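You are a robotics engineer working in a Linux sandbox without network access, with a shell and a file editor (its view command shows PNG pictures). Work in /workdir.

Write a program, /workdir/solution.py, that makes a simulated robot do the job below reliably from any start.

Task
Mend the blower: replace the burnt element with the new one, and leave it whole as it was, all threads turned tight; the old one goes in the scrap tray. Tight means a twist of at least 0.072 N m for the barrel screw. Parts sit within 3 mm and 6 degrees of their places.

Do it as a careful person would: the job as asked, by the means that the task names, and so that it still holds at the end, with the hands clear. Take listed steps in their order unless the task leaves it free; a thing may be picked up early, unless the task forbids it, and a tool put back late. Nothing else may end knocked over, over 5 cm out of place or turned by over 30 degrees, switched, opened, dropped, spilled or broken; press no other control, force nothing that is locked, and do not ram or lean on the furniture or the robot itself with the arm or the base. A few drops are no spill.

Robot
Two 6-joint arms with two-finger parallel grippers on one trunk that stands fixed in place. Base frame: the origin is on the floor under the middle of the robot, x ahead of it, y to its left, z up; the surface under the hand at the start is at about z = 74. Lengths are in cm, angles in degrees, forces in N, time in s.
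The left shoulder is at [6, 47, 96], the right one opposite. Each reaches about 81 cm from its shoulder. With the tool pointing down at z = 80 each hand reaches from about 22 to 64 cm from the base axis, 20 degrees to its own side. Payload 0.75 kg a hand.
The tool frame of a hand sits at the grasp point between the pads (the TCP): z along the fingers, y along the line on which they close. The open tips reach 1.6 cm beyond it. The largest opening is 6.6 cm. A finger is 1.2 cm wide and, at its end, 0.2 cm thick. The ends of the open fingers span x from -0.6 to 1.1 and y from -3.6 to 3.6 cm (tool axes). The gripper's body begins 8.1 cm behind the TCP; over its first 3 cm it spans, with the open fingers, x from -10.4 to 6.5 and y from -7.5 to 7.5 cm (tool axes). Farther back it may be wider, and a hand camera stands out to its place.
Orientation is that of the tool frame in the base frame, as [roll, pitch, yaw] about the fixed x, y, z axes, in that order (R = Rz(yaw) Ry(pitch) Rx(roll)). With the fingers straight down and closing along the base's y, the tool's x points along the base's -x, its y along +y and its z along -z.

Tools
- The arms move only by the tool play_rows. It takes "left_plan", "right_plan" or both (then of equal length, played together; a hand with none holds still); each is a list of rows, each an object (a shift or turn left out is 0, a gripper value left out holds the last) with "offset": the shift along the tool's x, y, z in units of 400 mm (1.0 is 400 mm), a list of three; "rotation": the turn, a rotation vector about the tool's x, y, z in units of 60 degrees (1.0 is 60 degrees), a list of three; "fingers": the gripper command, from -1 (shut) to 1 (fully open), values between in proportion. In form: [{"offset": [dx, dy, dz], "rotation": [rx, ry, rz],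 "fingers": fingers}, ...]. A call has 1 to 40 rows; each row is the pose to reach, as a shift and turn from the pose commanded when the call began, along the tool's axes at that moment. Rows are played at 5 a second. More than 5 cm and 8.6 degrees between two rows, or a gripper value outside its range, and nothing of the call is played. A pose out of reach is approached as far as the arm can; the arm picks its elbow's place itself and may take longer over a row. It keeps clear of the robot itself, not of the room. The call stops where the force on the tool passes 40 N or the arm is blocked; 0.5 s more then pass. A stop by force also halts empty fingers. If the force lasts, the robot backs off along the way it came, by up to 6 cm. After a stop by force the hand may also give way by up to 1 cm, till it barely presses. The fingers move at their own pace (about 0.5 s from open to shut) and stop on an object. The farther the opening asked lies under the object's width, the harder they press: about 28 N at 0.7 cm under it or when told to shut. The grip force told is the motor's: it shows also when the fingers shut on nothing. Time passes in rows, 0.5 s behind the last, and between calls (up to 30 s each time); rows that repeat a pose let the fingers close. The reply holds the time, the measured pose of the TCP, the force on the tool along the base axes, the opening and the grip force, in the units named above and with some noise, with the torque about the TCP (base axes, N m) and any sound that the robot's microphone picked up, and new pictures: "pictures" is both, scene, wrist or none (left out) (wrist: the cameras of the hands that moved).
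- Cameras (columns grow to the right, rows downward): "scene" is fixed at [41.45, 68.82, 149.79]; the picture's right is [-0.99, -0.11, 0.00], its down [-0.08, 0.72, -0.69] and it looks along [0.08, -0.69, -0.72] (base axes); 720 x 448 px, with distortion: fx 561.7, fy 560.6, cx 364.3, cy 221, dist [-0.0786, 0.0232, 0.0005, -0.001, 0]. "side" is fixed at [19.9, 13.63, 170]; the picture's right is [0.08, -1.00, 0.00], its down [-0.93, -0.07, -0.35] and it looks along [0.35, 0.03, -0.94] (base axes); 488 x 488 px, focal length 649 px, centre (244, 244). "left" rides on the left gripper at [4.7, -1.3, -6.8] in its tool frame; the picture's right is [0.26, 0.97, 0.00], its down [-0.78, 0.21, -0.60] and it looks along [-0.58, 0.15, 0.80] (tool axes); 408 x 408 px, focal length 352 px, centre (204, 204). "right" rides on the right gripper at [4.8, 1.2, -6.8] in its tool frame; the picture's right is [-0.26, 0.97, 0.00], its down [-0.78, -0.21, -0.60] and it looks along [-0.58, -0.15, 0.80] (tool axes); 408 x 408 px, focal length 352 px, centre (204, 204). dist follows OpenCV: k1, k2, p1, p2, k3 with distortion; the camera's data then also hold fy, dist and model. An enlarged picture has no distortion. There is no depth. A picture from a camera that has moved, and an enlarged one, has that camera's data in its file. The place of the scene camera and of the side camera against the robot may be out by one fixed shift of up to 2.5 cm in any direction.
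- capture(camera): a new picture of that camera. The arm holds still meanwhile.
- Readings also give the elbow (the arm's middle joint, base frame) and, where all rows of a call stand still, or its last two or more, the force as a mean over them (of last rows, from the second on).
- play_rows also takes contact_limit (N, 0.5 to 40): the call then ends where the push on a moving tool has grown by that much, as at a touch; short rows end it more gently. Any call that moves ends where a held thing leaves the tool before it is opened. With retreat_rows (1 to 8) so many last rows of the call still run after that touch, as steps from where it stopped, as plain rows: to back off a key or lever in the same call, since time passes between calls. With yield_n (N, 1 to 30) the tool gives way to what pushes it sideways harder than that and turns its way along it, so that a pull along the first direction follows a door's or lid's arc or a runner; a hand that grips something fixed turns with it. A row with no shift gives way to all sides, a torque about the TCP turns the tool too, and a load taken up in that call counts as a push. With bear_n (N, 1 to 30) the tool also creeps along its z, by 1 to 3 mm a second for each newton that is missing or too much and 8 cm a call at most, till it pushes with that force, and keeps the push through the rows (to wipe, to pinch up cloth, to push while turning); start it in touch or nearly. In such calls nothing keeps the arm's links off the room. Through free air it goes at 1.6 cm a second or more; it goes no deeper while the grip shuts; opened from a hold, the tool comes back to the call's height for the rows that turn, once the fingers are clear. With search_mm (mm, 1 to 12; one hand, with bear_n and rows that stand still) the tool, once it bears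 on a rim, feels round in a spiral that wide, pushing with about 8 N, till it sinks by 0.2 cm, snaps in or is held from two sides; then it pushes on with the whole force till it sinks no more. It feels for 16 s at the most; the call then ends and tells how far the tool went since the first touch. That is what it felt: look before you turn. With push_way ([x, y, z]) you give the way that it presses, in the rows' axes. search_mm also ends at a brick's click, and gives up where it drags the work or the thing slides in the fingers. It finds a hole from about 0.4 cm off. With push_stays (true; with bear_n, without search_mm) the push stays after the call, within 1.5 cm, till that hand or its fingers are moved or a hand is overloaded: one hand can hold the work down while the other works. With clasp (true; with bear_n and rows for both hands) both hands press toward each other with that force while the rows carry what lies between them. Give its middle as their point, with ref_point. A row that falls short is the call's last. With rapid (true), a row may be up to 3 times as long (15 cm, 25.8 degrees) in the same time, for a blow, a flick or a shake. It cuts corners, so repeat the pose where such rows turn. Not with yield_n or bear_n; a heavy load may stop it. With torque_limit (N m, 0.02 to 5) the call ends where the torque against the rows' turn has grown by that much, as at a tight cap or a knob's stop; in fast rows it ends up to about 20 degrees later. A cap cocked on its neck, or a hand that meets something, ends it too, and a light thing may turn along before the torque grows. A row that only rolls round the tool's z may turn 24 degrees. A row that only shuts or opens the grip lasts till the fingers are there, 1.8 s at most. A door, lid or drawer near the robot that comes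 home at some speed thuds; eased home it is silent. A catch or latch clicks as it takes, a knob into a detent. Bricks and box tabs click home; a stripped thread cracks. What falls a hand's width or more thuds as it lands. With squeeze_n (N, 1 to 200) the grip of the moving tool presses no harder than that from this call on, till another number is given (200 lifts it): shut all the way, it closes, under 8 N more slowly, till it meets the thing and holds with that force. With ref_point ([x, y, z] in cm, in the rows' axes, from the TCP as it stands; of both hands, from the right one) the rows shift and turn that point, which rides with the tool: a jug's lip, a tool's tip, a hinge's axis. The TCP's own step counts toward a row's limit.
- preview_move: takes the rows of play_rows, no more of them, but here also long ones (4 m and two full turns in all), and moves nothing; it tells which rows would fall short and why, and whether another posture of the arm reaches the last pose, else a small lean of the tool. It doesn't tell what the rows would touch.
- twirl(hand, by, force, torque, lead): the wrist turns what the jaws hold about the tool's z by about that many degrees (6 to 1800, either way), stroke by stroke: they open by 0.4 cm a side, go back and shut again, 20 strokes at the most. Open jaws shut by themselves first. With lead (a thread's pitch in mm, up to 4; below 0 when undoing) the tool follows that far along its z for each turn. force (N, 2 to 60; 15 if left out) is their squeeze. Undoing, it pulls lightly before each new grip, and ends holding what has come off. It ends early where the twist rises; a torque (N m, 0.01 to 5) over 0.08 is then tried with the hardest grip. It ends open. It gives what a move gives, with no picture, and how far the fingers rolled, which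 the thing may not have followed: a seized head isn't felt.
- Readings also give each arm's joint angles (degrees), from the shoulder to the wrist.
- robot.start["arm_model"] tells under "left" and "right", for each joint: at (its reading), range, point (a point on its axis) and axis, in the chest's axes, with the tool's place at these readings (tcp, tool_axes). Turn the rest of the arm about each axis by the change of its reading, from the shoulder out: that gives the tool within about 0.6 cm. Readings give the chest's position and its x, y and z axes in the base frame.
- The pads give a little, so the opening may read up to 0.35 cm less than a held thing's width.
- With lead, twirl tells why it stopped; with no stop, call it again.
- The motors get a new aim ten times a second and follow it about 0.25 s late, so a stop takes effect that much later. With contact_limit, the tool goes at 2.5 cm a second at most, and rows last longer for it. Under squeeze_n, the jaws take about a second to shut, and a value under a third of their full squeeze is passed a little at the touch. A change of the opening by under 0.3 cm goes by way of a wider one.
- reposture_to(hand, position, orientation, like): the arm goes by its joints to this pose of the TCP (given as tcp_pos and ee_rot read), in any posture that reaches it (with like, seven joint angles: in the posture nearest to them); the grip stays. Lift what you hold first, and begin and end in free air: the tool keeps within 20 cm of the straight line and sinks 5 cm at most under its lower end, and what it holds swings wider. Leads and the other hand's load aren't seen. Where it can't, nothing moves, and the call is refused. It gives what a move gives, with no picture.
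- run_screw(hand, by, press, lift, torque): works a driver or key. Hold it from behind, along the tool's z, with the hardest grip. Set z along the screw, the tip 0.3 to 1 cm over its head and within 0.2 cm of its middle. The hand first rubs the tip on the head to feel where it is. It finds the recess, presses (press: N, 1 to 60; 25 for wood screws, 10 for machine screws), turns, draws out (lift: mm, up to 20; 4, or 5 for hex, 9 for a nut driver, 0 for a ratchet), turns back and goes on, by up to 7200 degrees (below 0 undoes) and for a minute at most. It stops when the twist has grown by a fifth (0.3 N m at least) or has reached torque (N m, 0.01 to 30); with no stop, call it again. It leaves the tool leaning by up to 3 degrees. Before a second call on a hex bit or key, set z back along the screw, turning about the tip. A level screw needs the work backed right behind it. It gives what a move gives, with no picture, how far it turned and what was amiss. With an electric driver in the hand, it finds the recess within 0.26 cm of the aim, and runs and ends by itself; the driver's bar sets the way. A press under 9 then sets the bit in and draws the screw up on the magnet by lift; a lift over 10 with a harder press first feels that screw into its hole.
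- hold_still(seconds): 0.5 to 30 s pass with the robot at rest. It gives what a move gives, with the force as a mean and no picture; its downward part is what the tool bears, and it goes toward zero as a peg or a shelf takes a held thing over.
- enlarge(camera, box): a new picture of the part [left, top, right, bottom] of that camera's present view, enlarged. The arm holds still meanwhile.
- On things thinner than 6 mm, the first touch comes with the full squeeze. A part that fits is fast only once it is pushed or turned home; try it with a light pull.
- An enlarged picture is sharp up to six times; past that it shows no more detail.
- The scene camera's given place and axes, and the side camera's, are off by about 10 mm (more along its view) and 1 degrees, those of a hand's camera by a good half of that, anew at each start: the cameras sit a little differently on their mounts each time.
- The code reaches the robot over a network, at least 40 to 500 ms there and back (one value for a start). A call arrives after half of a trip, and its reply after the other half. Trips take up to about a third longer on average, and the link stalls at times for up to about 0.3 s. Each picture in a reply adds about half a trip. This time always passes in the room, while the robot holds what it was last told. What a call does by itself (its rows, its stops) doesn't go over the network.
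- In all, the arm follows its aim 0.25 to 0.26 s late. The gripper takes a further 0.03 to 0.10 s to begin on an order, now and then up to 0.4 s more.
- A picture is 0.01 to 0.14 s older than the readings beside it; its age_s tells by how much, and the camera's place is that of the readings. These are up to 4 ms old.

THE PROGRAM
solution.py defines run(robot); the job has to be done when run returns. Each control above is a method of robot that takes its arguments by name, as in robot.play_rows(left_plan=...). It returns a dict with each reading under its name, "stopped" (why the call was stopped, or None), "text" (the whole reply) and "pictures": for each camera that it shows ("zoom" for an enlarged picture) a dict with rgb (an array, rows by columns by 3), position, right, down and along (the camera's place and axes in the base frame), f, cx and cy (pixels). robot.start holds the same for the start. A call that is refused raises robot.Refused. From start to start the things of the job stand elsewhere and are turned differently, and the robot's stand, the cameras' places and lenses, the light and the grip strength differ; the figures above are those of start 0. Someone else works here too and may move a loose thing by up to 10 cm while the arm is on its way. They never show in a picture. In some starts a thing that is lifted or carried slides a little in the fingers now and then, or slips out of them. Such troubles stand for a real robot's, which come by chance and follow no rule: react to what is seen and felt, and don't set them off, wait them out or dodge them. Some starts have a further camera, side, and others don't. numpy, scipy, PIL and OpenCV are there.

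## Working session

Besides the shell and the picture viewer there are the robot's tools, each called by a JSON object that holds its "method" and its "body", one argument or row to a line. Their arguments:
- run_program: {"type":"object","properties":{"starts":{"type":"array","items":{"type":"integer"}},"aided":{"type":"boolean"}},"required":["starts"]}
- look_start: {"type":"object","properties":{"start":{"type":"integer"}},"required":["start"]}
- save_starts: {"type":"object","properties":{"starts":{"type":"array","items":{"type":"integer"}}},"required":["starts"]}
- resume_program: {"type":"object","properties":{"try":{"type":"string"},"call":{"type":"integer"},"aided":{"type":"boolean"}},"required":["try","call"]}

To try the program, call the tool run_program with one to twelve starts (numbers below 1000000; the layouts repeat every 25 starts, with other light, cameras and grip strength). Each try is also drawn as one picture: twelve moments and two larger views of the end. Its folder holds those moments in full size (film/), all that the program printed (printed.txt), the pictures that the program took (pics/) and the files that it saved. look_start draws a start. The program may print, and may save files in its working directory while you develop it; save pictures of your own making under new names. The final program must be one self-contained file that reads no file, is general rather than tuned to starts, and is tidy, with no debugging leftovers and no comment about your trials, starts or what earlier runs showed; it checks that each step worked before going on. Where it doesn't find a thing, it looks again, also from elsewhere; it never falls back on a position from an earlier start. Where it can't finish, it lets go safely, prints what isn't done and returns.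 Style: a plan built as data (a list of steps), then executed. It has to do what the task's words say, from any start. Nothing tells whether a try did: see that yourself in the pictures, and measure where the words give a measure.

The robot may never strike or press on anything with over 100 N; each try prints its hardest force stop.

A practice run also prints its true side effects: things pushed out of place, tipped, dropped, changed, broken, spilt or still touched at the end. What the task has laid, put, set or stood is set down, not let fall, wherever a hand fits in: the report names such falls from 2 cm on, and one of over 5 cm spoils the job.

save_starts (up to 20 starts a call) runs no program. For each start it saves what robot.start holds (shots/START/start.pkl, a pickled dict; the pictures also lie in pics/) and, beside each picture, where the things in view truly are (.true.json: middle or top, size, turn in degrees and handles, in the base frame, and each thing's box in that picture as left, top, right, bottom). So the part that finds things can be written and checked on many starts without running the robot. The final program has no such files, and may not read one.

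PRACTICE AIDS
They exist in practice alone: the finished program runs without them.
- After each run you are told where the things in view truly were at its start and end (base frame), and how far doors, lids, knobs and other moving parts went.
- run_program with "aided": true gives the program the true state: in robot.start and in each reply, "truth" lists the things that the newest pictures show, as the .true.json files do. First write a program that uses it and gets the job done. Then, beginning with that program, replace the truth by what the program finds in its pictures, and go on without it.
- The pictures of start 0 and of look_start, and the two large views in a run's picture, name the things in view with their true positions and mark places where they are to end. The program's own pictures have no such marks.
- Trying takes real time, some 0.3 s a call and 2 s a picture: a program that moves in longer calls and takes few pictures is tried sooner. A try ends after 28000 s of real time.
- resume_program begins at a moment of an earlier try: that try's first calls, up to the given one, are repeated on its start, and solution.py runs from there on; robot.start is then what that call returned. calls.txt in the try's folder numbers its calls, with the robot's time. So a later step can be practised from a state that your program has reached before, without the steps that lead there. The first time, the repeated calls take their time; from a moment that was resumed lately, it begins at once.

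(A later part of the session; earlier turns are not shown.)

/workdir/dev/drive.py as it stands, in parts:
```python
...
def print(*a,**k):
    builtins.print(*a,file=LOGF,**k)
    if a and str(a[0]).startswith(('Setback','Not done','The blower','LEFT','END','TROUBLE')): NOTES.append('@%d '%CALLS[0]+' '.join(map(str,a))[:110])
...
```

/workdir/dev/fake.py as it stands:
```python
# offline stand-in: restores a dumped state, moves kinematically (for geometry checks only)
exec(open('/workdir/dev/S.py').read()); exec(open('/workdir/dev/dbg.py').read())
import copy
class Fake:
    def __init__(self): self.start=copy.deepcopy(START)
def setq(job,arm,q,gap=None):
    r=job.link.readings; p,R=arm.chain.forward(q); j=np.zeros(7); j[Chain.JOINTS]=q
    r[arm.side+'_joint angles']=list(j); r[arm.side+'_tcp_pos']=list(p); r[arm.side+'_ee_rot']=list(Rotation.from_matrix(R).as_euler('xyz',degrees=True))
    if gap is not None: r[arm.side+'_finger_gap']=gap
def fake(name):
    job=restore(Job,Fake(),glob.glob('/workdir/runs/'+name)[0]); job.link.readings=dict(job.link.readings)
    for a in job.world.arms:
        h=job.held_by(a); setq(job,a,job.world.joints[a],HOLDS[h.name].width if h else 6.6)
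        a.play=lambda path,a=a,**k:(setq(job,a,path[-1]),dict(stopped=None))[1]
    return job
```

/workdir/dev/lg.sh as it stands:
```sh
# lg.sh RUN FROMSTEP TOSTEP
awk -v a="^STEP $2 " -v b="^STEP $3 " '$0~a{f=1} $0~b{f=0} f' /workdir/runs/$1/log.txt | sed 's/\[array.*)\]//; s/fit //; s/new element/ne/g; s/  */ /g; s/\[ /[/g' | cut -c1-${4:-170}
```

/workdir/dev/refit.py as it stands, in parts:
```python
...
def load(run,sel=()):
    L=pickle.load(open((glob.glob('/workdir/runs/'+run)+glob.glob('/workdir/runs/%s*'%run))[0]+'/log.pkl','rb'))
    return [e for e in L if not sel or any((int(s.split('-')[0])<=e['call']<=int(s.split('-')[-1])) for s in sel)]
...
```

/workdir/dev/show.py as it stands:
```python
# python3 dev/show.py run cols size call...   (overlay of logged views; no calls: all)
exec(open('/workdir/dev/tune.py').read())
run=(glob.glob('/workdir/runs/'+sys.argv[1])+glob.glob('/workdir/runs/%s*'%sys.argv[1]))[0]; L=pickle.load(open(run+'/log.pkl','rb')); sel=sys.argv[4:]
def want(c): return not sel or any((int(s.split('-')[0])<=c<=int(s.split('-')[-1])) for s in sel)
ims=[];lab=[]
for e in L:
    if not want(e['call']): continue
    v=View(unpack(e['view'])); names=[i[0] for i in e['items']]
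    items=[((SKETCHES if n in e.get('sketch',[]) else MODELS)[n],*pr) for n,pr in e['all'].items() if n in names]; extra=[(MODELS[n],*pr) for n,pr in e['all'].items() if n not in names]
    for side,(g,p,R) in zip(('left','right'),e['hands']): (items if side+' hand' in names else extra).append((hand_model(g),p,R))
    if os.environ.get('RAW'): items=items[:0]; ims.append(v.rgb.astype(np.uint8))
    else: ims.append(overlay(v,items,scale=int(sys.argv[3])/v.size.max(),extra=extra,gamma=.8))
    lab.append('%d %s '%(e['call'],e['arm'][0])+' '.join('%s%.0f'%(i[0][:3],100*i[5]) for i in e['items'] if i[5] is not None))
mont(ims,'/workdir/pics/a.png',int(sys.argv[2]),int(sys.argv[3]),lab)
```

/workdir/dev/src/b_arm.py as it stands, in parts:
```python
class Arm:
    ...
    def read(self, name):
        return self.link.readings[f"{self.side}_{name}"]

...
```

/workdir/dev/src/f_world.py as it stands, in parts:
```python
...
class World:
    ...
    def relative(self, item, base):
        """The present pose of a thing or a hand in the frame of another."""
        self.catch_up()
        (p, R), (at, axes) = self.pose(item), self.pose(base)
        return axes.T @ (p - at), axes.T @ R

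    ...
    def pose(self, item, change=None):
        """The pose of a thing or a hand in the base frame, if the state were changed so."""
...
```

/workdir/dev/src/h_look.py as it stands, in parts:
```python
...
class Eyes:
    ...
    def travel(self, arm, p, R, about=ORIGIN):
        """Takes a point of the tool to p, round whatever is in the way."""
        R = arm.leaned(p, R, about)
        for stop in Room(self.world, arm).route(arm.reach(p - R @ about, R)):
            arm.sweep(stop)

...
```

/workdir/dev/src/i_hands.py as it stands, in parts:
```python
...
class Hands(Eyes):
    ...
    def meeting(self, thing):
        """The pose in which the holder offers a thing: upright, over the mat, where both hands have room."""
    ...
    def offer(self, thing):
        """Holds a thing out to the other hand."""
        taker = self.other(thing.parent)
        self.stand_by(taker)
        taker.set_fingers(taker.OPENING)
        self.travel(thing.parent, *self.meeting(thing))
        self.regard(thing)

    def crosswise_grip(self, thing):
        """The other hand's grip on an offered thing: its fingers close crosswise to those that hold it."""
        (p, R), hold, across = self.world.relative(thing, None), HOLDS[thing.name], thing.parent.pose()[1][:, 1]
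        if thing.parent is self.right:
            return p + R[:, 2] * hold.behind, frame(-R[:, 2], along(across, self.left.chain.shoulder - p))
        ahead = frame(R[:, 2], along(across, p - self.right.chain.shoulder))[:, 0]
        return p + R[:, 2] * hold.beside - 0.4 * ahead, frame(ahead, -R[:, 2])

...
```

```bash
cd /workdir; grep -n "Setback\|STEP" runs/080_start135/log.txt | sed -n 10,24p; sh dev/lg.sh 080_start135 10 12 200 | tail -n +1 | grep -v "^at \[" | head -60; python3 dev/show.py 080_start135 4 380 596-617
```

```text
28:STEP 9 undo 0 call 116 t 180.6 real 191
50:STEP 10 undo 1 call 317 t 476.9 real 666
81:STEP 11 put_back driver call 599 t 871.0 real 1276
84:Setback in 'put back driver': the right camera does not show the driver
85:STEP - recover call 604 t 881.6 real 1294
87:STEP 11 put_back driver call 611 t 895.7 real 1313
90:Setback in 'put back driver': the right camera does not show the driver
91:STEP - recover call 616 t 905.9 real 1328
93:STEP 11 put_back driver call 623 t 920.0 real 1347
96:Setback in 'put back driver': the right camera does not show the driver
97:STEP - recover call 628 t 930.3 real 1362
99:STEP 11 put_back driver call 635 t 945.2 real 1384
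102:Setback in 'put back driver': the right camera does not show the driver
103:STEP - recover call 640 t 955.3 real 1397
105:STEP 11 put_back driver call 647 t 970.5 real 1414
STEP 10 undo 1 call 317 t 476.9 real 666
 sight 320 [-0.17 -0. 13.06] d [0.08 -0.03 -0.08] roll -99 gap 2.24 [0.88, 0.97]
TOUCH [0.15 -0.17 0.14] tip [-0.17 -0. 13.2 ] d [-0. 0. 0.14]
 stroke 341 n 9 1 -1 False M 0.02 q7 133 pre [0.12 0.23 0.34] at [-0.01 0.12 0.33] blo92 boa0 bar65 [84.9, 84.4]
 sight 347 [0.84 0.09 13.15] d [1.01 0.1 -0.03] roll -100 gap 2.24 [0.9, 1.0]
 > 347 hand_over driver
 shut 365 right driver gap [2.54] h 10.94 off [-0. 0.04 0.36] axis [-1. 0. -0.]
 > 371 hand_over driver
 shut 388 left driver gap [2.24] h 12.95 off [0.05 -0.12 -0. ] axis [0. 0. -1.]
 sight 395 [-0.04 0.06 12.9 ] d [0.19 -0.02 -0.04] roll -100 gap 2.24 [0.89, 1.0]
TOUCH [0.24 -0.38 0.11] tip [-0.04 0.06 13. ] d [-0. 0. 0.11]
 stroke 433 n 27 1 -1 False M -0.04 q7 134 pre [0.03 0.01 0.5 ] sat [-0.08 -0.06 0.49] tip [-0.08 0.04 12.98] d [-0.05 -0.01 0. ] at [-0.06 -0.01 0.49] blo97 boa0 bar81 [84.9, 84.5]
 stroke 445 n 10 1 -1 False M -0.02 q7 134 pre [0.2 0.11 0.55] sat [0.04 0.02 0.55] tip [-0.07 0.05 12.98] d [0.01 0.01 -0. ] at [0.03 0. 0.55] blo95 boa0 bar80 [84.9, 84.5]
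 stroke 454 n 6 1 -1 False M -0.03 q7 135 pre [0.18 0.07 0.61] sat [0.03 -0.02 0.59] tip [-0.08 0.06 12.98] d [-0.01 0.01 -0. ] at [0.02 -0. 0.59] blo94 boa0 bar81 [84.9, 84.6]
 stroke 465 n 9 1 -1 False M 0.01 q7 135 pre [0.16 0.12 0.65] sat [0.04 0.05 0.66] tip [-0.04 0.08 12.98] d [0.04 0.01 0. ] at [0.03 0.01 0.66] blo95 boa0 bar81 [84.9, 84.6]
 stroke 479 n 12 1 -1 False M -0.03 q7 135 pre [0.1 0.05 0.73] sat [-0.03 0.01 0.73] tip [-0.04 0.07 12.98] d [0. -0.01 0. ] at [-0.02 0. 0.73] blo94 boa0 bar81 [84.9, 84.7]
 stroke 489 n 8 1 -1 False M -0.01 q7 134 pre [0.1 0.01 0.83] sat [-0.02 -0.07 0.81] tip [-0.09 0.06 12.97] d [-0.05 -0.01 -0. ] at [-0.01 -0.01 0.81] blo95 boa0 bar82 [84.9, 84.8]
 stroke 522 n 30 1 -1 False M -0.05 q7 134 pre [0.11 0. 1.3 ] at [-0.01 -0.09 1.3 ] blo94 boa0 bar82 [84.9, 84.8]
 sight 528 [-0.07 -0. 13.2 ] d [0.02 -0.06 0.23] roll -99 gap 2.24 [0.93, 1.0]
TOUCH [0.31 -0.1 -0.02] tip [-0.07 -0. 13.18] d [0. -0. -0.02]
 stroke 562 n 22 1 -1 False M -0.02 q7 133 pre [0.15 0.07 0.94] sat [0.03 0.03 0.94] tip [-0.05 0. 13.17] d [0.02 0. 0. ] at [0.02 0.01 0.94] blo96 boa0 bar82 [84.9, 84.9]
 stroke 572 n 7 1 -1 False M -0.02 q7 135 pre [0.17 0.04 0.95] sat [0.03 -0.06 0.94] tip [-0.09 0.01 13.17] d [-0.05 0.01 -0. ] at [0.02 -0.01 0.94] blo96 boa0 bar83 [84.9, 84.9]
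 stroke 581 n 7 1 -1 False M -0.06 q7 135 pre [0.07 0.04 0.97] sat [-0.02 -0.05 0.93] tip [-0.13 0. 13.17] d [-0.04 -0.01 -0. ] at [-0.02 -0.01 0.93] blo94 boa0 bar81 [84.9, 84.9]
 stroke 595 n 11 1 -1 False M -0.01 q7 134 pre [0.09 0.06 0.97] sat [0.01 -0.02 0.96] tip [-0.14 0.01 13.17] d [-0.01 0. -0. ] at [0.01 -0. 0.96] blo94 boa0 bar81 [84.9, 84.9]
STEP 11 put_back driver call 599 t 871.0 real 1276
 > 599 hand_over driver
 at put_back:213 > fetch:386 > hand_over:347 > close_in:59 > look:342 call 604
Setback in 'put back driver': the right camera does not show the driver
STEP - recover call 604 t 881.6 real 1294
 > 609 check_blower
STEP 11 put_back driver call 611 t 895.7 real 1313
 > 611 hand_over driver
 at put_back:213 > fetch:386 > hand_over:347 > close_in:59 > look:342 call 616
Setback in 'put back driver': the right camera does not show the driver
STEP - recover call 616 t 905.9 real 1328
 > 621 check_blower
STEP 11 put_back driver call 623 t 920.0 real 1347
 > 623 hand_over driver
 at put_back:213 > fetch:386 > hand_over:347 > close_in:59 > look:342 call 628
Setback in 'put back driver': the right camera does not show the driver
STEP - recover call 628 t 930.3 real 1362
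 > 633 check_blower
STEP 11 put_back driver call 635 t 945.2 real 1384
 > 635 hand_over driver
 at put_back:213 > fetch:386 > hand_over:347 > close_in:59 > look:342 call 640
Setback in 'put back driver': the right camera does not show the driver
STEP - recover call 640 t 955.3 real 1397
 > 645 check_blower
STEP 11 put_back driver call 647 t 970.5 real 1414
 > 647 hand_over driver
 at put_back:213 > fetch:392 > hand_over:347 > close_in:59 > look:342 call 652
Setback in 'put back driver': the right camera does not show the driver
STEP - recover call 652 t 980.7 real 1428
 > 657 check_blower
STEP 11 put_back driver call 659 t 996.5 real 1445
 > 659 hand_over driver
 at put_back:213 > fetch:392 > hand_over:347 > close_in:59 > look:342 call 665
Setback in 'put back driver': the right camera does not show the driver
STEP - recover call 665 t 1009.9 real 1464
 > 670 check_blower
```

View /workdir/pics/a.png

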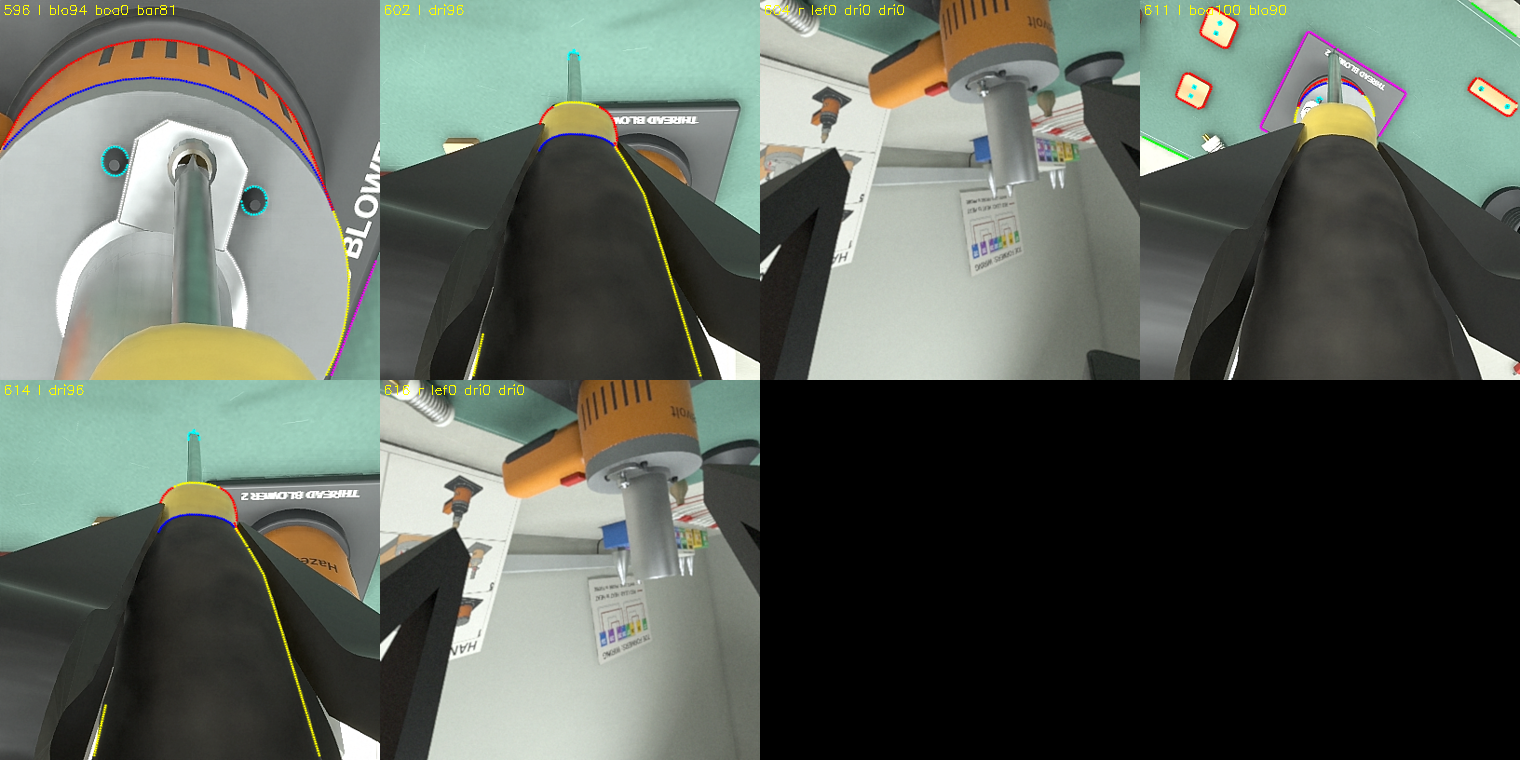

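```bash
cd /workdir; cat > /tmp/t.py <<'E'
exec(open('/workdir/dev/fake.py').read())
for n in ('080_start135/c599.pkl','080_start135/c604.pkl','080_start146/c1084.pkl','080_start141/c780.pkl'):
    job=fake(n); w=job.world; t=w['driver']
    print(n,t.parent.side,t.p,t.R,np.linalg.det(t.R))
    for a in w.arms: print(a.side,a.q,a.pose()[0],a.errors)
    print('grip',job.crosswise_grip(t), w.relative(t,None))
    print('meeting',job.meeting(t))
E
python3 /tmp/t.py; sed -n '600,604p' runs/080_start135/calls.txt | cut -c1-300
```

```text
080_start135/c599.pkl left [-0.14  0.01 13.17] [[-0.16 -0.99  0.01]
 [-0.99  0.16  0.  ]
 [-0.   -0.01 -1.  ]] 0.9999999999999944
left [ 46.1   32.54  38.82   0.87 108.1  135.77] [ 40.41  11.21 107.36] [-0.05  0.02  0.4  -0.75  0.23  2.54  0.    0.    0.    0.09  0.03  0.   -0.15  0.06 -0.38 -0.56 -0.46  0.24 -0.   -0.01 -0.01  0.   -0.03  0.  ]
right [ 36.55 -11.72 101.78   4.3   89.43  -3.72] [ 30.01 -27.94 106.42] [ 1.85  1.27 -0.58 -4.22 -0.77  4.04  0.   -0.   -0.   -0.    0.02  0.   -0.1   0.3   0.86  0.41 -0.3  -0.03  0.   -0.    0.   -0.01 -0.   -0.01]
grip (array([ 39.99,  11.22, 105.1 ]), array([[-0.  , -0.04,  1.  ],
       [ 0.01,  1.  ,  0.04],
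       [-1.  ,  0.01, -0.  ]])) (array([40.34, 11.36, 94.2 ]), array([[ 0.98, -0.2 ,  0.  ],
       [ 0.2 ,  0.98, -0.01],
       [-0.  ,  0.01,  1.  ]]))
meeting (array([27.51, 12.11, 89.8 ]), array([[-0.94,  0.34,  0.09],
       [ 0.32,  0.93, -0.16],
       [-0.14, -0.12, -0.98]]), array([-0.02,  0.01,  2.27]))
080_start135/c604.pkl left [-0.07 -0.   13.2 ] [[-0.16 -0.99  0.  ]
 [-0.99  0.16  0.  ]
 [-0.   -0.   -1.  ]] 0.9999999999999947
left [ 58.36   7.85 108.09   1.19  52.39  35.99] [27.25 12.31 91.91] [-0.05  0.02  0.4  -0.75  0.23  2.54  0.    0.    0.    0.09  0.03  0.   -0.15  0.06 -0.38 -0.56 -0.46  0.24 -0.   -0.   -0.    0.   -0.    0.  ]
right [ 56.58  14.7  113.17  16.49   1.39 -21.61] [33.72 -1.8  92.26] [ 1.85  1.27 -0.58 -4.22 -0.77  4.04  0.   -0.   -0.   -0.    0.02  0.   -0.1   0.3   0.86  0.41 -0.3  -0.03  0.   -0.    0.   -0.   -0.   -0.  ]
grip (array([27.35, 11.57, 89.7 ]), array([[ 0.1 , -0.94,  0.34],
       [-0.17,  0.32,  0.93],
       [-0.98, -0.15, -0.12]])) (array([28.54, 10.12, 78.95]), array([[-0.18,  0.98, -0.1 ],
       [-0.97, -0.17,  0.17],
       [ 0.15,  0.12,  0.98]]))
meeting (array([27.59,  3.11, 89.81]), array([[-0.92,  0.39,  0.08],
       [ 0.37,  0.91, -0.17],
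       [-0.14, -0.13, -0.98]]), array([-0.02,  0.02,  2.3 ]))
080_start146/c1084.pkl left [-0.63 -0.01 13.2 ] [[-0.16 -0.99  0.04]
 [-0.99  0.16  0.  ]
 [-0.01 -0.04 -1.  ]] 1.0000000000000122
left [ 53.63   0.84 116.94   3.01  52.15  34.99] [26.75 17.34 92.23] [ 0.7  -0.04 -0.08 -1.46  0.81  0.49  0.    0.   -0.    0.06  0.02  0.   -0.43 -0.05  0.93  0.1   0.4  -0.21  0.    0.    0.    0.    0.   -0.  ]
right [ 60.35  19.07 105.71  13.89   0.83 -17.21] [33.82  1.71 92.87] [-0.36  0.68 -0.57  0.02  2.12 -2.26  0.   -0.    0.   -0.    0.03  0.    0.19  0.35  1.04 -0.06 -0.47  0.13  0.   -0.   -0.    0.   -0.    0.  ]
grip (array([26.97, 16.59, 90.01]), array([[ 0.12, -0.94,  0.31],
       [-0.16,  0.29,  0.94],
       [-0.98, -0.16, -0.12]])) (array([28.35, 15.24, 79.28]), array([[-0.16,  0.98, -0.12],
       [-0.98, -0.14,  0.16],
       [ 0.14,  0.14,  0.98]]))
meeting (array([27.29,  8.02, 89.98]), array([[-0.93,  0.36,  0.06],
       [ 0.35,  0.93, -0.16],
       [-0.11, -0.13, -0.99]]), array([-0.17,  0.01,  2.31]))
080_start141/c780.pkl right [10.7   0.06  0.64] [[ 0.01  0.01 -1.  ]
 [ 0.21 -0.98 -0.01]
 [-0.98 -0.21 -0.01]] 1.0000000000000029
left [62.47  6.54 85.81 -0.69 76.98 38.62] [ 25.97   9.56 104.51] [-0.29 -1.44  1.19  0.05  0.21  2.32  0.    0.   -0.01  0.07  0.02  0.    0.35  0.61 -0.39  0.28 -0.28 -0.62 -0.01 -0.01  0.   -0.01 -0.   -0.  ]
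right [ 69.98  34.42 112.56  -3.26 -50.11  -8.99] [27.1   6.84 90.07] [-1.22 -0.99  0.85  3.82  0.53 -0.19  0.    0.   -0.01 -0.01  0.02  0.    0.17  0.15 -1.03  0.03 -0.08  0.02  0.02 -0.01 -0.01 -0.03 -0.   -0.01]
grip (array([27.11,  7.64, 92.12]), array([[-0.93,  0.36,  0.09],
       [ 0.35,  0.92, -0.16],
       [-0.14, -0.11, -0.98]])) (array([28.32,  5.6 , 79.49]), array([[-0.55,  0.83, -0.09],
       [-0.83, -0.53,  0.16],
       [ 0.08,  0.17,  0.98]]))
meeting (array([31.44, -7.77, 90.24]), array([[ 0.08, -0.84,  0.54],
       [-0.19,  0.52,  0.83],
       [-0.98, -0.17, -0.12]]), array([-0.2 , -0.02,  0.5 ]))
600 872.2 s play_rows
601 877.4 s play_rows
602 877.8 s capture
603 881.6 s play_rows
604 881.9 s capture
```

```bash
cd /workdir; cat dev/dbg.py | head -90; ls runs/080_start135 | head -30
```

```text
# development hooks: logging of observations, truth comparison, state pickles
import json,os
NPIC=[0]; SPENT={}; LOG=[]; CALLS=[0]; VERB=[1]; TRUTH={}; PLAYS=[]; SCREWS=[]
_call=Link.call
def call(self,name,**kw):
    t0=time.time(); s0=self.readings['time']; r=_call(self,name,**kw); CALLS[0]+=1; NPIC[0]+=name in('capture','enlarge'); e=SPENT.setdefault(name,[0,0,0]); e[0]+=1; e[1]+=time.time()-t0; e[2]+=self.readings['time']-s0
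    for t in r.get('truth',[]):
        if 'centre' in t: TRUTH[t['name']]=dict(t,call=CALLS[0])
    s=[(t['centre'],t['yaw'],t['tilt']) for t in r.get('truth',[]) if 'barrel screw' in t['name'] and 'centre' in t]
    if s: SCREWS[:]=s
    if r.get('stopped') and VERB[0]: print('      ! call',CALLS[0],r['stopped'][:90])
    h=[l for l in r.get('text','').split('\n') if 'heard' in l]
    if h and VERB[0]: print('      ~ call',CALLS[0],h)
    return r
Link.call=call
def _all(w,arm):
    LOG[-1]['all']={t.name:w.seen_from(arm,t) for t in w.things.values() if t.p is not None}
    LOG[-1]['sketch']=[t.name for t in w.things.values() if t.model is not MODELS[t.name]]
    LOG[-1]['hands']=[(h.gap,*w.seen_from(arm,h)) for h in w.arms]
_match=World.match
def match(self,arm,view,item):
    p0,R0=self.seen_from(arm,item)
    f,lesson=_match(self,arm,view,item); p,R=lesson[:2]
    name=item.side+' hand' if isinstance(item,Arm) else item.name
    if not getattr(view,'logged',0):
        view.logged=1; LOG.append(dict(view=dict(k=NPIC[0],f=view.f,cx=view.centre[0]+.5,cy=view.centre[1]+.5),call=CALLS[0],arm=arm.side,gap=arm.gap,items=[])); _all(self,arm)
    LOG[-1]['items'].append((name,p0,R0,p,R,f))
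    if name not in LOG[-1]['all']: _all(self,arm)
    if VERB[0]>1: print('      obs',CALLS[0],arm.side[0],name,'%.2f'%f,'d',R.T@(p-p0),R.T@rotvec(R@R0.T))
    return f,lesson
World.match=match
_learn=World.learn
def learn(self,viewer,*a):
    _learn(self,viewer,*a)
    if isinstance(viewer,Arm): _all(self,viewer)
World.learn=learn
_play=Arm.play
def play(self,path,free=True):
    q0,s0=self.q,self.play_state.copy(); boost=1; _play(self,path,free); PLAYS.append((CALLS[0],self.side,q0,s0,path[-1],len(path),free,boost,self.q,self.play_state.copy()))
Arm.play=play
def savelog(name='log.pkl'):
    for e in LOG: e['view'].update(back=e['view']['k']-NPIC[0]-1,dir=os.getcwd())
    pickle.dump(LOG,open(name,'wb')); pickle.dump(PLAYS,open('plays.pkl','wb'))
def dump(job,name,**more):
    w=job.world; w.catch_up(); ref=lambda x:None if x is None else ('arm',x.side) if isinstance(x,Arm) else ('thing',x.name)
    S=dict(more,time=job.link.readings['time'],tcp=job.link.readings['left_tcp_pos'],calls=CALLS[0],spread=w.spread,arms={a.side:(a.errors,a.play_state,w.joints[a],w.mounts[a]) for a in w.arms},
       things={t.name:(ref(t.parent),t.p,t.R) for t in w.things.values()},model=job.link.robot.start['arm_model'],sketch=[t.name for t in w.things.values() if t.model is not MODELS[t.name]],
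       notes={k:v for k,v in vars(job).items() if isinstance(v,(dict,list,float,int,np.ndarray))})
    pickle.dump(S,open(name,'wb'))
def restore(cls,robot,name):
    S=pickle.load(open(name,'rb')); robot.start['arm_model']=S['model']; robot.start['pictures']=START['pictures']
    job=cls(robot); w=job.world; CALLS[0]=S['calls']; w.spread=S['spread']
    for a in w.arms: a.errors,a.play_state,w.joints[a],w.mounts[a]=S['arms'][a.side]
    for n,(par,p,R) in S['things'].items():
        t=w[n]; t.p,t.R=p,R; t.parent=None if par is None else w[par[1]] if par[0]=='thing' else getattr(w,par[1])
    for n in S.get('sketch',[]): w[n].model=SKETCHES[n]
    n=S['notes']; job.last_seen.update(n.pop('last_seen')); vars(job).update(n); return job
TN={'new element':('new element',vec(0,0,2.15)),'burnt element':('burnt element',vec(0,0,2.15)),'tray':('scrap tray',vec(0,0,1.4)),'driver':('cross screwdriver',vec(0,0,10.2)),
    'nozzle':('nozzle',vec(0,0,2.2)),'guard':('heat guard',vec(0,0,2.9)),'barrel':('steel barrel',vec(0,0,3.75)),'sleeve':('sleeve',vec(0,0,2.9)),'blower':('hand blower',vec(3.75,0,-4.55))}
def compare(job,*names):
    w=job.world; out=[]
    for n in names:
        T=[t for k,t in TRUTH.items() if TN[n][0] in k and ('hand blower'!=TN[n][0] or 'board' not in k)]
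        if w[n].p is None or not T: out.append(n+' ?'); continue
        t=T[0]; p,R=w.relative(w[n],None)
        out.append('%s err%s tilt %.1f/%s yaw %.0f/%s%s'%(n,p+R@TN[n][1]-t['centre'],angle_between(R[:,2],Z),t['tilt'],bearing(R[:,0]) if R[2,2]>.7 else bearing(R[:,2]),t['yaw'],'' if t['call']==CALLS[0] else ' (old %d)'%(CALLS[0]-t['call'])))
    print('   =',CALLS[0],'; '.join(out))
_shut=Hands.shut
def shut(self,arm,thing):
    p,R=self.world.relative(thing,arm); sf=arm.set_fingers; gaps=[]
    arm.set_fingers=lambda *a,**k:(sf(*a,**k),gaps.append(arm.gap))[0]
    try: _shut(self,arm,thing)
    finally:
        del arm.set_fingers
        h=-p@R[:,2]
        if VERB[0]: print('   shut',CALLS[0],arm.side,thing.name,'gap',gaps[:1],'h %.2f'%h,'off',p+R[:,2]*h,'axis',R[:,2])
Hands.shut=shut

def _tr(name,part='centre'): return [t[part] for k,t in TRUTH.items() if name in k]
_stroke=Job.stroke
def stroke(self,screw,way):
    c=CALLS[0]; r=_stroke(self,screw,way)
    if VERB[0]: print('   stroke',CALLS[0],'n',CALLS[0]-c,screw,way,r,'M',self.left.read('moment')[2],'q7',round(self.left.q[5]),'pre',self.world.relative(self.world['driver'],self.blower)[0]-SCREW_HOLES[screw],end=' ')
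    return r
Job.stroke=stroke
_touch=World.touch
def touch(self,thing,base,place,within):
    p=self.relative(thing,base)[0]-place; t0=thing.p; _touch(self,thing,base,place,within)
    if VERB[0]: print('TOUCH' if within[0]>1 else 'sat',p,'tip',thing.p,'d',thing.p-t0,end='\n' if within[0]>1 else ' ')
World.touch=touch
c116.pkl
c19.pkl
c21.pkl
c317.pkl
c39.pkl
c43.pkl
c47.pkl
c52.pkl
c599.pkl
c604.pkl
c611.pkl
c616.pkl
c623.pkl
c628.pkl
c635.pkl
c640.pkl
c647.pkl
c652.pkl
c659.pkl
c665.pkl
c672.pkl
c677.pkl
c684.pkl
c691.pkl
c699.pkl
c704.pkl
c711.pkl
c716.pkl
c723.pkl
c728.pkl
```

```bash
cd /workdir; cat > /tmp/t.py <<'E'
exec(open('/workdir/dev/fake.py').read())
job=fake('080_start135/c599.pkl'); w=job.world; t=w['driver']
for a in w.arms:
    def play(path,a=a,**k):
        print(a.side,'play',len(path),path[0],path[-1]); setq(job,a,path[-1])
    a.play=play; a.set_fingers=lambda *x,**k:None
job.regard=lambda *a:None
job.offer(t)
p,R=job.crosswise_grip(t); print(p,R)
job.travel(job.right,p-7*R[:,2],R); print(job.right.pose())
print(job.right.chain.limits)
E
python3 /tmp/t.py
```

```text
left play 18 [ 46.77  31.15  42.67   0.89 105.02 130.21] [ 58.16   7.55 108.22   1.26  52.63  35.72]
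[27.38 11.75 89.85] [[ 0.1  -0.94  0.34]
 [-0.17  0.32  0.93]
 [-0.98 -0.15 -0.12]]
right play 18 [ 38.31  -9.43 102.76   4.3   81.61  -4.23] [ 68.17  29.37 119.36   4.26 -51.26 -12.93]
(array([25.01,  5.22, 90.71]), array([[ 0.1 , -0.94,  0.34],
       [-0.17,  0.32,  0.93],
       [-0.98, -0.15, -0.12]]))
[[-175.  175.]
 [-104.   70.]
 [   2.  178.]
 [-175.  175.]
 [-105.  126.]
 [-175.  175.]]
```

```bash
cd /workdir; cat > dev/t_plays.py <<'E'
import pickle,glob,sys,numpy as np
np.set_printoptions(precision=1,suppress=True,linewidth=200)
n=0;cross=0
for f in sorted(glob.glob('/workdir/runs/%s/plays.pkl'%sys.argv[1])):
    for c,side,q0,s0,goal,ln,free,b,q,s in pickle.load(open(f,'rb')):
        n+=1; miss=np.abs(q-goal).max(); x=q0[4]*goal[4]<0; cross+=x
        if miss>3 or x and len(sys.argv)>2:
            qs=q0[4]+(goal[4]-q0[4])*np.arange(1,ln+1)/ln
            print(f.split('/')[-2],c,side[0],ln,'MISS' if miss>3 else 'ok  ',q0,goal,q if miss>3 else '',np.sort(qs[np.argsort(np.abs(qs))[:2]]))
print(n,cross)
E
python3 dev/t_plays.py '0[78]*' | cut -c1-230 | awk '{k=$1} c[k]++<3' | head -50
```

```text
075_start77 216 l 9 MISS [ 2.  12.1 94.   2.8 74.8  1.4] [ 27.7  36.8  31.7   2.9 107.4   0.6] [ 28.1  35.5  34.7   3.1 105.8   0.2] [78.4 82. ]
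075_start77 754 l 8 MISS [ 37.2  -9.3 100.3   2.9  90.    0.5] [ 33.7  34.7  31.6   3.4 122.2   3. ] [ 33.9  33.1  34.7   3.4 121.1   3.4] [94. 98.]
075_start77 769 r 12 MISS [ 36.5 -12.4 103.1   3.2  90.4   0.1] [47.9 57.9 32.1  3.3 96.9  1.1] [47.8 60.  28.5  3.5 98.5  1.3] [90.9 91.5]
075_start79 48 r 10 MISS [ 37.7  -9.1 101.   -1.7  91.1   0.9] [ 48.8  48.3  31.3  10.4 103.   50.8] [ 49.   46.7  34.4  10.3 101.7  50.8] [92.3 93.5]
075_start79 698 l 8 MISS [ 39.5  -9.9 101.1  -1.6  87.3  -0.6] [ 45.7  34.6  31.6   8.  122.9  34.5] [ 45.8  36.6  28.5   8.  124.3  34.7] [91.7 96.2]
075_start80 661 l 8 MISS [ 37.1 -10.4 101.3   2.6  88.9   0.9] [ 47.6  34.4  31.7  11.5 120.   35.3] [ 47.8  32.8  35.2  11.  118.5  34.5] [92.8 96.6]
075_start80 705 l 8 MISS [ 37.2 -10.1 101.    2.6  89.    1.4] [ 47.6  34.4  31.7  11.5 119.9  35.3] [ 47.8  33.   34.9  11.2 118.5  34.7] [92.9 96.7]
075_start82 36 r 7 MISS [38.  -7.7 98.6  1.3 90.6  3.7] [ 44.5  40.3  31.3   2.  122.7   6.1] [ 44.4  38.6  34.9   1.9 120.8   6. ] [95.2 99.8]
075_start82 1518 l 3 MISS [  48.3   31.2   58.6   -5.1   90.7 -136.3] [  48.1   36.9   31.6   -5.   111.5 -136.5] [  48.3   34.4   36.5   -4.9  108.6 -136.4] [ 97.7 104.6]
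075_start82 1712 l 3 MISS [  48.2   31.7   58.1   -5.1   91.2 -136.1] [  48.2   36.8   31.7   -5.   111.6 -136.2] [  48.1   39.    27.6   -4.9  113.7 -136.4] [ 98.  104.8]
075_start84 18 l 8 MISS [ 43.9   2.9  75.7   0.1 102.    5.4] [58.2 43.1 31.5 -2.8 99.5 67.3] [58.4 41.3 35.6 -2.8 97.1 67.6] [99.5 99.8]
075_start84 125 r 15 MISS [ 49.   23.7 100.4  -1.4  57.4 143.5] [ 56.6  26.3 105.3  -0.    4.6  65.8] [ 56.9  26.6 105.2  -3.3   4.6  69.9] [4.6 8.1]
075_start84 295 l 13 MISS [  5.5 -16.5 117.9  -2.   80.4   1.7] [ 47.5  37.3  31.8  -2.1 105.2   2.1] [ 48.1  38.6  28.4  -2.3 107.5   2.5] [82.3 84.2]
075_start85 539 l 12 MISS [ 38.  -10.5 100.9   0.5  89.1  -2.9] [42.9 58.7 31.3  0.8 86.5 -2.2] [43.1 60.7 27.3  0.8 88.4 -1.9] [86.5 86.7]
075_start87 45 l 8 MISS [ 38.2 -11.9 102.7   4.9  87.5   2.5] [ 49.   40.2  31.5   5.3 114.8   5.5] [ 49.2  42.7  27.9   5.3 116.7   5.6] [90.9 94.3]
079_start100 38 r 9 MISS [ 38.3  -9.4 100.4   0.9  87.3  -1.8] [ 48.9  41.3  31.4   0.8 107.5   0.3] [ 48.9  39.7  34.5   0.9 106.1   0.4] [89.5 91.8]
079_start100 560 l 12 MISS [ 36.9 -10.  101.2   0.1  90.8  -1. ] [42.1 59.5 31.6  0.1 81.2 -0.6] [42.4 57.8 35.7  0.2 79.5 -0.5] [81.2 82. ]
079_start115 43 r 8 MISS [52.5 15.1 86.6 11.8 88.8 50.4] [ 50.   40.5  31.    1.5 116.3   5.8] [ 49.9  39.1  34.    1.8 114.8   6.3] [92.2 95.7]
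079_start115 604 r 2 MISS [ 73.6  58.1  51.  -19.   81.8 -53.5] [ 74.4  57.3  48.  -18.7  85.6 -54. ] [ 74.3  56.1  45.2 -18.5  89.3 -55.5] [83.7 85.6]
080_start134 48 r 8 MISS [47.  21.2 77.4 12.6 90.3 50. ] [ 46.5  40.8  30.9   2.  111.    4.7] [ 46.4  39.1  34.5   2.1 109.3   4.9] [92.9 95.5]
080_start134 1045 l 13 MISS [  5.4 -17.4 118.3  -1.6  80.6   2.4] [ 47.6  37.5  31.7  -2.1 105.    2.3] [ 48.1  35.9  35.   -2.3 103.5   2.5] [82.5 84.4]
080_start135 51 l 7 MISS [ 53.6  41.1  31.    1.3 110.7  -0.2] [ 45.4  48.6  31.3 -10.4  98.6 -51.1] [ 45.2  51.7  26.2 -10.4 101.3 -51.7] [ 98.6 100.4]
080_start135 156 l 14 MISS [ -1.9 -25.7 134.7   0.7  70.6  -1.7] [ 39.9  28.7  45.3   0.7 105.4  -2.4] [ 40.6  26.1  50.3   0.5 102.8  -2. ] [73.1 75.6]
080_start135 603 r 18 MISS [ 36.6 -11.7 101.8   4.3  89.4  -3.7] [ 67.9  29.4 119.8   3.8 -51.7 -12.3] [ 56.6  14.7 113.2  16.5   1.4 -21.6] [-4.6  3.2]
080_start138 745 l 11 MISS [ 36.6 -10.5 102.4   0.9  92.   -4. ] [46.9 58.3 31.7  1.2 96.7 -2.9] [47.  60.4 27.7  1.5 98.6 -2.7] [92.4 92.8]
080_start138 768 r 4 MISS [ 51.3  60.   44.4  -3.3  60.6 -74.7] [ 51.3  56.1  29.   -3.2  79.9 -74.9] [ 51.4  54.3  32.9  -3.1  77.5 -75. ] [65.4 70.2]
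080_start138 1277 l 3 MISS [  37.5   46.3   32.1    1.2  100.2 -135.8] [  37.9   38.    31.6    1.2  101.1 -135.3] [  37.6   36.2   35.3    0.8   98.4 -135.7] [100.5 100.8]
080_start139 52 r 11 MISS [ 37.6  -9.9 101.7  -0.7  88.8  -0.4] [44.9 49.1 31.4 10.9 93.1 48.4] [44.9 47.5 34.4 10.9 92.2 47.7] [89.2 89.6]
080_start141 463 r 15 MISS [ 70.1  33.6 112.7  -3.9 -48.9  -8.8] [ 63.1  25.5 108.1  -4.8   6.4  68.8] [ 62.8  25.4 108.3  -1.5   6.1  65.5] [-1.   2.7]
080_start143 32 r 9 MISS [ 38.2 -10.5 101.6   0.   88.7   0. ] [ 54.8  36.2  31.5  -0.  111.5   3.2] [ 54.9  38.4  27.7  -0.1 113.9   3.6] [91.2 93.7]
080_start145 450 r 15 MISS [ 72.2  32.2 102.2  -4.5 -39.5  -6.4] [ 66.4  30.1 100.   -5.3   7.3  73.1] [ 66.5  30.1 100.2  -8.9   6.9  76.7] [-2.1  1. ]
080_start145 570 l 10 MISS [44.3 59.  31.5  1.7 83.4 -0.3] [41.9 59.  31.4 10.5 79.9 56.5] [41.8 60.7 28.  10.4 81.6 56.7] [79.9 80.3]
080_start146 1083 r 18 MISS [ 37.9 -10.8 101.    0.2  87.1   1.7] [ 72.4  34.7 108.3   0.5 -48.8  -7.1] [ 60.4  19.1 105.7  13.9   0.8 -17.2] [-3.5  4.1]
080_start146 1088 r 13 MISS [ 60.3  19.1 105.7  13.8   0.8 -17.2] [ 38.4 -10.9 102.   -0.   86.7   2.2] [ 35.5  -2.2  83.6  -1.6 105.3   0.9] [ 7.4 14. ]
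080_start146 1095 r 21 MISS [ 35.4  -2.4  83.4  -1.6 105.5   1. ] [ 72.1  34.7 108.2   0.4 -48.6  -7. ] [ 60.4  22.1 101.   18.2   2.  -22.6] [-4.5  2.8]
27207 551
```

```bash
cd /workdir; python3 dev/t_plays.py '08*' x | cut -c1-230 | grep ' r ' | awk '{k=$1} c[k]++<6' | head -70
```

```text
080_start126 126 r 14 ok   [59.6 44.8 71.5 -3.1 17.8 65.9] [ 65.   45.9  77.4  -1.2 -31.9 -10. ]  [-3.5  0.1]
080_start126 144 r 20 ok   [ 65.   52.   76.5  -0.9 -37.  -10.5] [ 38.9  -9.7 101.3  -1.2  86.1   0.8]  [-0.1  6.1]
080_start126 455 r 19 ok   [ 38.5 -10.4 101.6  -1.3  86.2   0.5] [ 64.5  41.8  98.   -2.5 -48.7  -9.9]  [-6.1  1. ]
080_start126 475 r 15 ok   [ 64.9  46.2  77.1  -1.8 -32.4 -10.7] [58.9 45.2 72.1 -2.2 18.  66.8]  [-2.1  1.2]
080_start126 569 r 19 ok   [ 38.4 -10.2 101.2  -0.8  86.6   0.5] [ 64.7  41.6  98.2  -1.3 -48.3  -9.5]  [-5.7  1.4]
080_start126 589 r 15 ok   [ 64.7  51.7  77.1  -1.8 -38.2  -8.6] [38.7 39.3 51.  -1.1 87.3  3. ]  [-4.7  3.6]
080_start131 127 r 15 ok   [66.6 36.7 85.3 -2.3 19.2 74.3] [ 71.6  39.2  88.2  -0.8 -29.6  -7.3]  [-0.3  2.9]
080_start131 153 r 20 ok   [ 71.8  45.8  87.5  -0.9 -35.6  -7.3] [ 38.  -10.3 101.5  -0.9  89.4   2.2]  [-4.3  1.9]
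080_start131 452 r 19 ok   [ 37.1 -10.8 100.6  -1.   90.5   1.6] [ 71.4  35.2 107.5  -0.8 -44.9  -6.8]  [-2.1  5. ]
080_start131 468 r 15 ok   [ 71.7  39.1  88.5  -0.2 -30.2  -7.4] [66.5 37.2 86.1 -1.3 17.  73.5]  [-1.9  1.3]
080_start131 563 r 19 ok   [ 37.7 -11.  101.9  -0.8  89.3   2.2] [ 71.5  35.1 107.8  -0.7 -45.7  -6.7]  [-3.1  4. ]
080_start131 578 r 15 ok   [ 71.6  45.   88.8  -0.9 -37.   -8.8] [44.6 22.4 79.7 -1.1 78.5  4.5]  [-6.2  1.5]
080_start133 135 r 14 ok   [ 56.3  27.2 104.   -0.4   7.2  62. ] [ 63.4  29.5 108.7   1.2 -41.8 -11. ]  [-3.3  0.2]
080_start133 154 r 19 ok   [ 63.   37.2 108.1   0.5 -48.9 -10.9] [ 38.5 -10.3 101.3   1.3  89.7  -1.4]  [-5.1  2.2]
080_start133 573 r 18 ok   [ 38.7 -11.6 101.4   1.4  89.6  -0.9] [ 62.5  29.  124.4  -0.3 -57.  -11. ]  [-0.   8.1]
080_start133 589 r 15 ok   [ 63.3  37.  107.4   1.  -48.1 -11.9] [ 55.6  29.1 101.5   0.1  10.4  65.8]  [-1.3  2.6]
080_start133 674 r 18 ok   [ 38.5 -11.  101.9   1.3  89.7  -1.6] [ 62.9  28.4 125.    0.5 -57.1 -11. ]  [-0.   8.1]
080_start133 690 r 14 ok   [ 63.   35.7 108.5   0.2 -47.7 -10.2] [40.2 18.8 85.   1.1 77.   1.1]  [-3.2  5.7]
080_start134 48 r 8 MISS [47.  21.2 77.4 12.6 90.3 50. ] [ 46.5  40.8  30.9   2.  111.    4.7] [ 46.4  39.1  34.5   2.1 109.3   4.9] [92.9 95.5]
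080_start134 136 r 14 ok   [ 56.6  26.5 105.2   3.1   4.6  62.8] [ 63.7  29.  109.5   1.3 -44.2  -7.2]  [-2.4  1.1]
080_start134 155 r 18 ok   [ 63.3  36.8 108.9   0.9 -51.4  -6.8] [ 38.2 -10.6 101.7   1.6  87.4   2.4]  [-5.1  2.6]
080_start134 523 r 18 ok   [ 38.8 -11.7 101.1   1.4  88.    3.3] [ 63.6  27.6 126.    1.6 -58.8  -7.4]  [-1.7  6.4]
080_start134 540 r 15 ok   [ 63.7  28.6 109.5   1.9 -43.3  -7. ] [ 56.1  27.3 104.7   0.7   7.4  71.3]  [-2.7  0.7]
080_start134 638 r 18 ok   [ 38.  -11.1 101.6   1.5  88.    2.4] [ 63.6  27.9 125.7   1.8 -59.3  -7.2]  [-2.   6.2]
080_start135 131 r 14 ok   [62.5 28.8 99.3  3.1 11.1 63.7] [ 68.   31.5 102.2   4.3 -35.5 -13. ]  [-2.2  1.1]
080_start135 152 r 19 ok   [ 68.1  38.8 101.5   4.3 -42.1 -13.5] [ 36.3 -11.4 102.2   4.4  89.6  -4.2]  [-0.5  6.4]
080_start135 351 r 18 ok   [ 35.7 -12.2 102.8   4.8  89.5  -4.4] [ 67.9  29.8 119.5   4.2 -51.8 -12.7]  [-4.7  3.1]
080_start135 392 r 18 ok   [ 58.4  26.2 131.    5.4 -60.8 -14.6] [ 36.3 -11.4 102.3   4.3  89.5  -4.1]  [-2.3  6. ]
080_start135 603 r 18 MISS [ 36.6 -11.7 101.8   4.3  89.4  -3.7] [ 67.9  29.4 119.8   3.8 -51.7 -12.3] [ 56.6  14.7 113.2  16.5   1.4 -21.6] [-4.6  3.2]
080_start135 608 r 12 MISS [ 56.5  14.8 113.3  16.7   1.3 -21.7] [ 36.2 -11.4 102.2   4.2  89.6  -4.1] [ 33.3  -1.2  83.5   4.  107.7  -4.2] [ 8.7 16. ]
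080_start137 129 r 15 ok   [66.8 37.3 84.9 -3.1 19.5 74.4] [ 71.6  39.8  87.6  -1.8 -29.7  -7.3]  [-0.2  3.1]
080_start137 150 r 20 ok   [ 71.4  46.3  87.   -2.5 -35.5  -6.7] [ 37.9 -10.1 101.7  -1.4  89.5   1.5]  [-4.3  2. ]
080_start137 442 r 19 ok   [ 37.5 -11.4 102.7  -1.2  89.2   1.9] [ 71.6  35.4 107.2  -1.5 -44.4  -7.4]  [-2.2  4.8]
080_start137 464 r 15 ok   [ 71.9  39.   88.3  -0.3 -28.8  -8.1] [66.7 37.  86.3 -1.5 17.5 73. ]  [-1.   2.1]
080_start137 550 r 19 ok   [ 37.4 -10.6 102.4  -1.4  89.2   1.4] [ 71.5  35.4 107.1  -1.  -44.4  -7.7]  [-2.2  4.8]
080_start137 567 r 15 ok   [ 71.5  45.1  88.3  -1.6 -35.6  -4.9] [44.8 22.8 79.4 -1.6 78.8  4.1]  [-5.1  2.5]
080_start138 129 r 14 ok   [56.5 38.4 84.2 -4.6 14.3 64.1] [ 63.   39.4  90.5  -2.6 -35.8  -9.8]  [-0.   3.6]
080_start138 146 r 19 ok   [ 62.8  46.   89.9  -3.4 -42.5  -9.2] [ 40.   -9.3 100.8  -2.5  88.6   0.9]  [-1.1  5.8]
080_start138 308 r 19 ok   [ 40.2  -9.9 100.4  -2.6  89.6   1.3] [ 63.6  36.7 109.1  -0.9 -52.2 -10.6]  [-7.4  0. ]
080_start138 344 r 18 ok   [ 55.4  31.3 122.7  -2.7 -60.3  -9.4] [ 40.   -9.5 101.   -2.7  88.6   1. ]  [-2.4  5.9]
080_start138 589 r 19 ok   [ 39.9  -9.4 100.   -2.5  88.9   0.9] [ 62.8  37.6 108.3  -2.8 -52.7  -9.3]  [-0.6  6.9]
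080_start138 615 r 15 ok   [ 63.4  39.5  90.   -0.5 -36.7 -11.2] [56.1 38.9 83.9 -2.7 16.4 67.5]  [-1.3  2.2]
080_start139 52 r 11 MISS [ 37.6  -9.9 101.7  -0.7  88.8  -0.4] [44.9 49.1 31.4 10.9 93.1 48.4] [44.9 47.5 34.4 10.9 92.2 47.7] [89.2 89.6]
080_start139 127 r 15 ok   [64.4 29.4 99.1 -2.2 12.3 70.9] [ 70.   32.3 101.8  -0.4 -35.9  -9.6]  [-0.6  2.7]
080_start139 145 r 19 ok   [ 70.   39.3 102.1  -0.6 -43.3  -9.6] [ 37.8 -10.4 102.1  -0.6  88.6  -0.7]  [-1.6  5.3]
080_start139 418 r 18 ok   [ 37.6 -11.  101.9  -0.6  88.8  -0.8] [ 70.   30.2 118.8  -0.7 -51.4  -8.7]  [-4.6  3.2]
080_start139 441 r 15 ok   [ 70.2  32.2 101.7   0.1 -35.5  -9.4] [64.1 30.1 99.3 -0.9 11.  69.7]  [-1.4  1.7]
080_start139 523 r 18 ok   [ 37.7 -10.6 102.1  -0.6  88.7  -0.7] [ 69.9  30.2 118.7  -0.3 -51.4  -9.4]  [-4.7  3.1]
080_start141 125 r 15 ok   [ 63.1  23.8 109.5  -5.9   6.7  69.7] [ 69.9  26.6 112.9  -3.7 -42.1  -8.8]  [-3.1  0.2]
080_start141 142 r 18 ok   [ 69.8  34.5 112.9  -3.9 -49.7  -8.6] [ 39.3  -9.4 100.9  -3.8  88.4   0.2]  [-3.7  4. ]
080_start141 444 r 18 ok   [ 38.8 -10.9 100.9  -3.3  88.1   0.1] [ 70.1  25.7 128.9  -3.1 -57.3  -9.3]  [-0.7  7.4]
080_start141 463 r 15 MISS [ 70.1  33.6 112.7  -3.9 -48.9  -8.8] [ 63.1  25.5 108.1  -4.8   6.4  68.8] [ 62.8  25.4 108.3  -1.5   6.1  65.5] [-1.   2.7]
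080_start141 551 r 18 ok   [ 39.6 -10.2 100.7  -3.9  88.5   0.7] [ 70.   25.4 129.   -3.3 -57.3  -8.7]  [-0.6  7.5]
080_start141 568 r 15 ok   [ 70.4  33.9 112.5  -2.2 -49.4  -9.4] [44.6 12.9 93.9 -4.  72.9  3.1]  [-0.5  7.7]
080_start143 32 r 9 MISS [ 38.2 -10.5 101.6   0.   88.7   0. ] [ 54.8  36.2  31.5  -0.  111.5   3.2] [ 54.9  38.4  27.7  -0.1 113.9   3.6] [91.2 93.7]
080_start143 126 r 14 ok   [60.4 33.6 92.1 -3.  13.4 66.8] [ 66.6  35.5  96.4  -2.1 -34.6  -7.5]  [-0.3  3.1]
080_start143 144 r 19 ok   [ 66.6  42.3  96.1  -2.4 -41.1  -7. ] [ 38.5  -9.7 101.   -2.3  89.7   2.1]  [-6.7  0.2]
080_start143 561 r 19 ok   [ 39.1 -10.4 100.7  -2.6  90.4   2.8] [ 66.5  33.2 113.8  -2.1 -50.3  -7.5]  [-5.8  1.6]
080_start143 578 r 15 ok   [ 66.6  36.4  95.4  -1.3 -34.8  -7.9] [59.9 34.6 91.4 -2.8 15.4 72.1]  [-1.3  2. ]
080_start143 667 r 18 ok   [ 37.8 -10.7 101.6  -2.1  89.6   1.3] [ 66.   33.1 114.   -3.  -50.5  -7.9]  [-3.8  4. ]
080_start145 122 r 15 ok   [66.4 29.8 99.3 -6.   8.9 72.9] [ 72.   32.5 102.1  -3.8 -39.5  -8.2]  [-0.7  2.5]
080_start145 140 r 19 ok   [ 72.2  39.5 101.8  -4.3 -46.4  -7.8] [ 40.   -8.9 101.5  -3.9  85.2   0.9]  [-4.9  2.1]
080_start145 433 r 18 ok   [ 39.6  -9.9 101.2  -3.7  85.5   1.2] [ 72.1  30.  119.5  -3.8 -54.6  -7.3]  [-0.1  7.7]
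080_start145 450 r 15 MISS [ 72.2  32.2 102.2  -4.5 -39.5  -6.4] [ 66.4  30.1 100.   -5.3   7.3  73.1] [ 66.5  30.1 100.2  -8.9   6.9  76.7] [-2.1  1. ]
080_start145 532 r 18 ok   [ 40.   -9.4 101.5  -4.2  85.5   1. ] [ 71.7  30.3 119.1  -4.  -54.6  -8.1]  [-0.1  7.7]
080_start145 549 r 15 ok   [ 71.6  39.  102.2  -4.6 -46.3  -7. ] [42.5 15.8 90.  -3.8 72.   3.7]  [-6.9  1. ]
080_start146 131 r 15 ok   [67.1 35.7 86.8 -1.2 16.  74.8] [ 72.   38.1  89.6   0.1 -32.7  -7.1]  [-0.2  3. ]
080_start146 156 r 19 ok   [ 71.8  44.7  88.9   0.1 -38.6  -7.4] [ 38.4 -10.7 101.7   0.2  86.8   2. ]  [-5.6  1. ]
080_start146 419 r 18 ok   [ 37.6 -11.6 101.8   0.7  87.4   1.2] [ 71.4  34.3 108.8  -0.8 -48.1  -6.5]  [-2.9  4.6]
080_start146 439 r 15 ok   [ 71.7  38.4  89.3  -1.4 -32.6  -5.7] [66.8 36.4 87.1 -1.4 14.6 74.8]  [-1.1  2. ]
```

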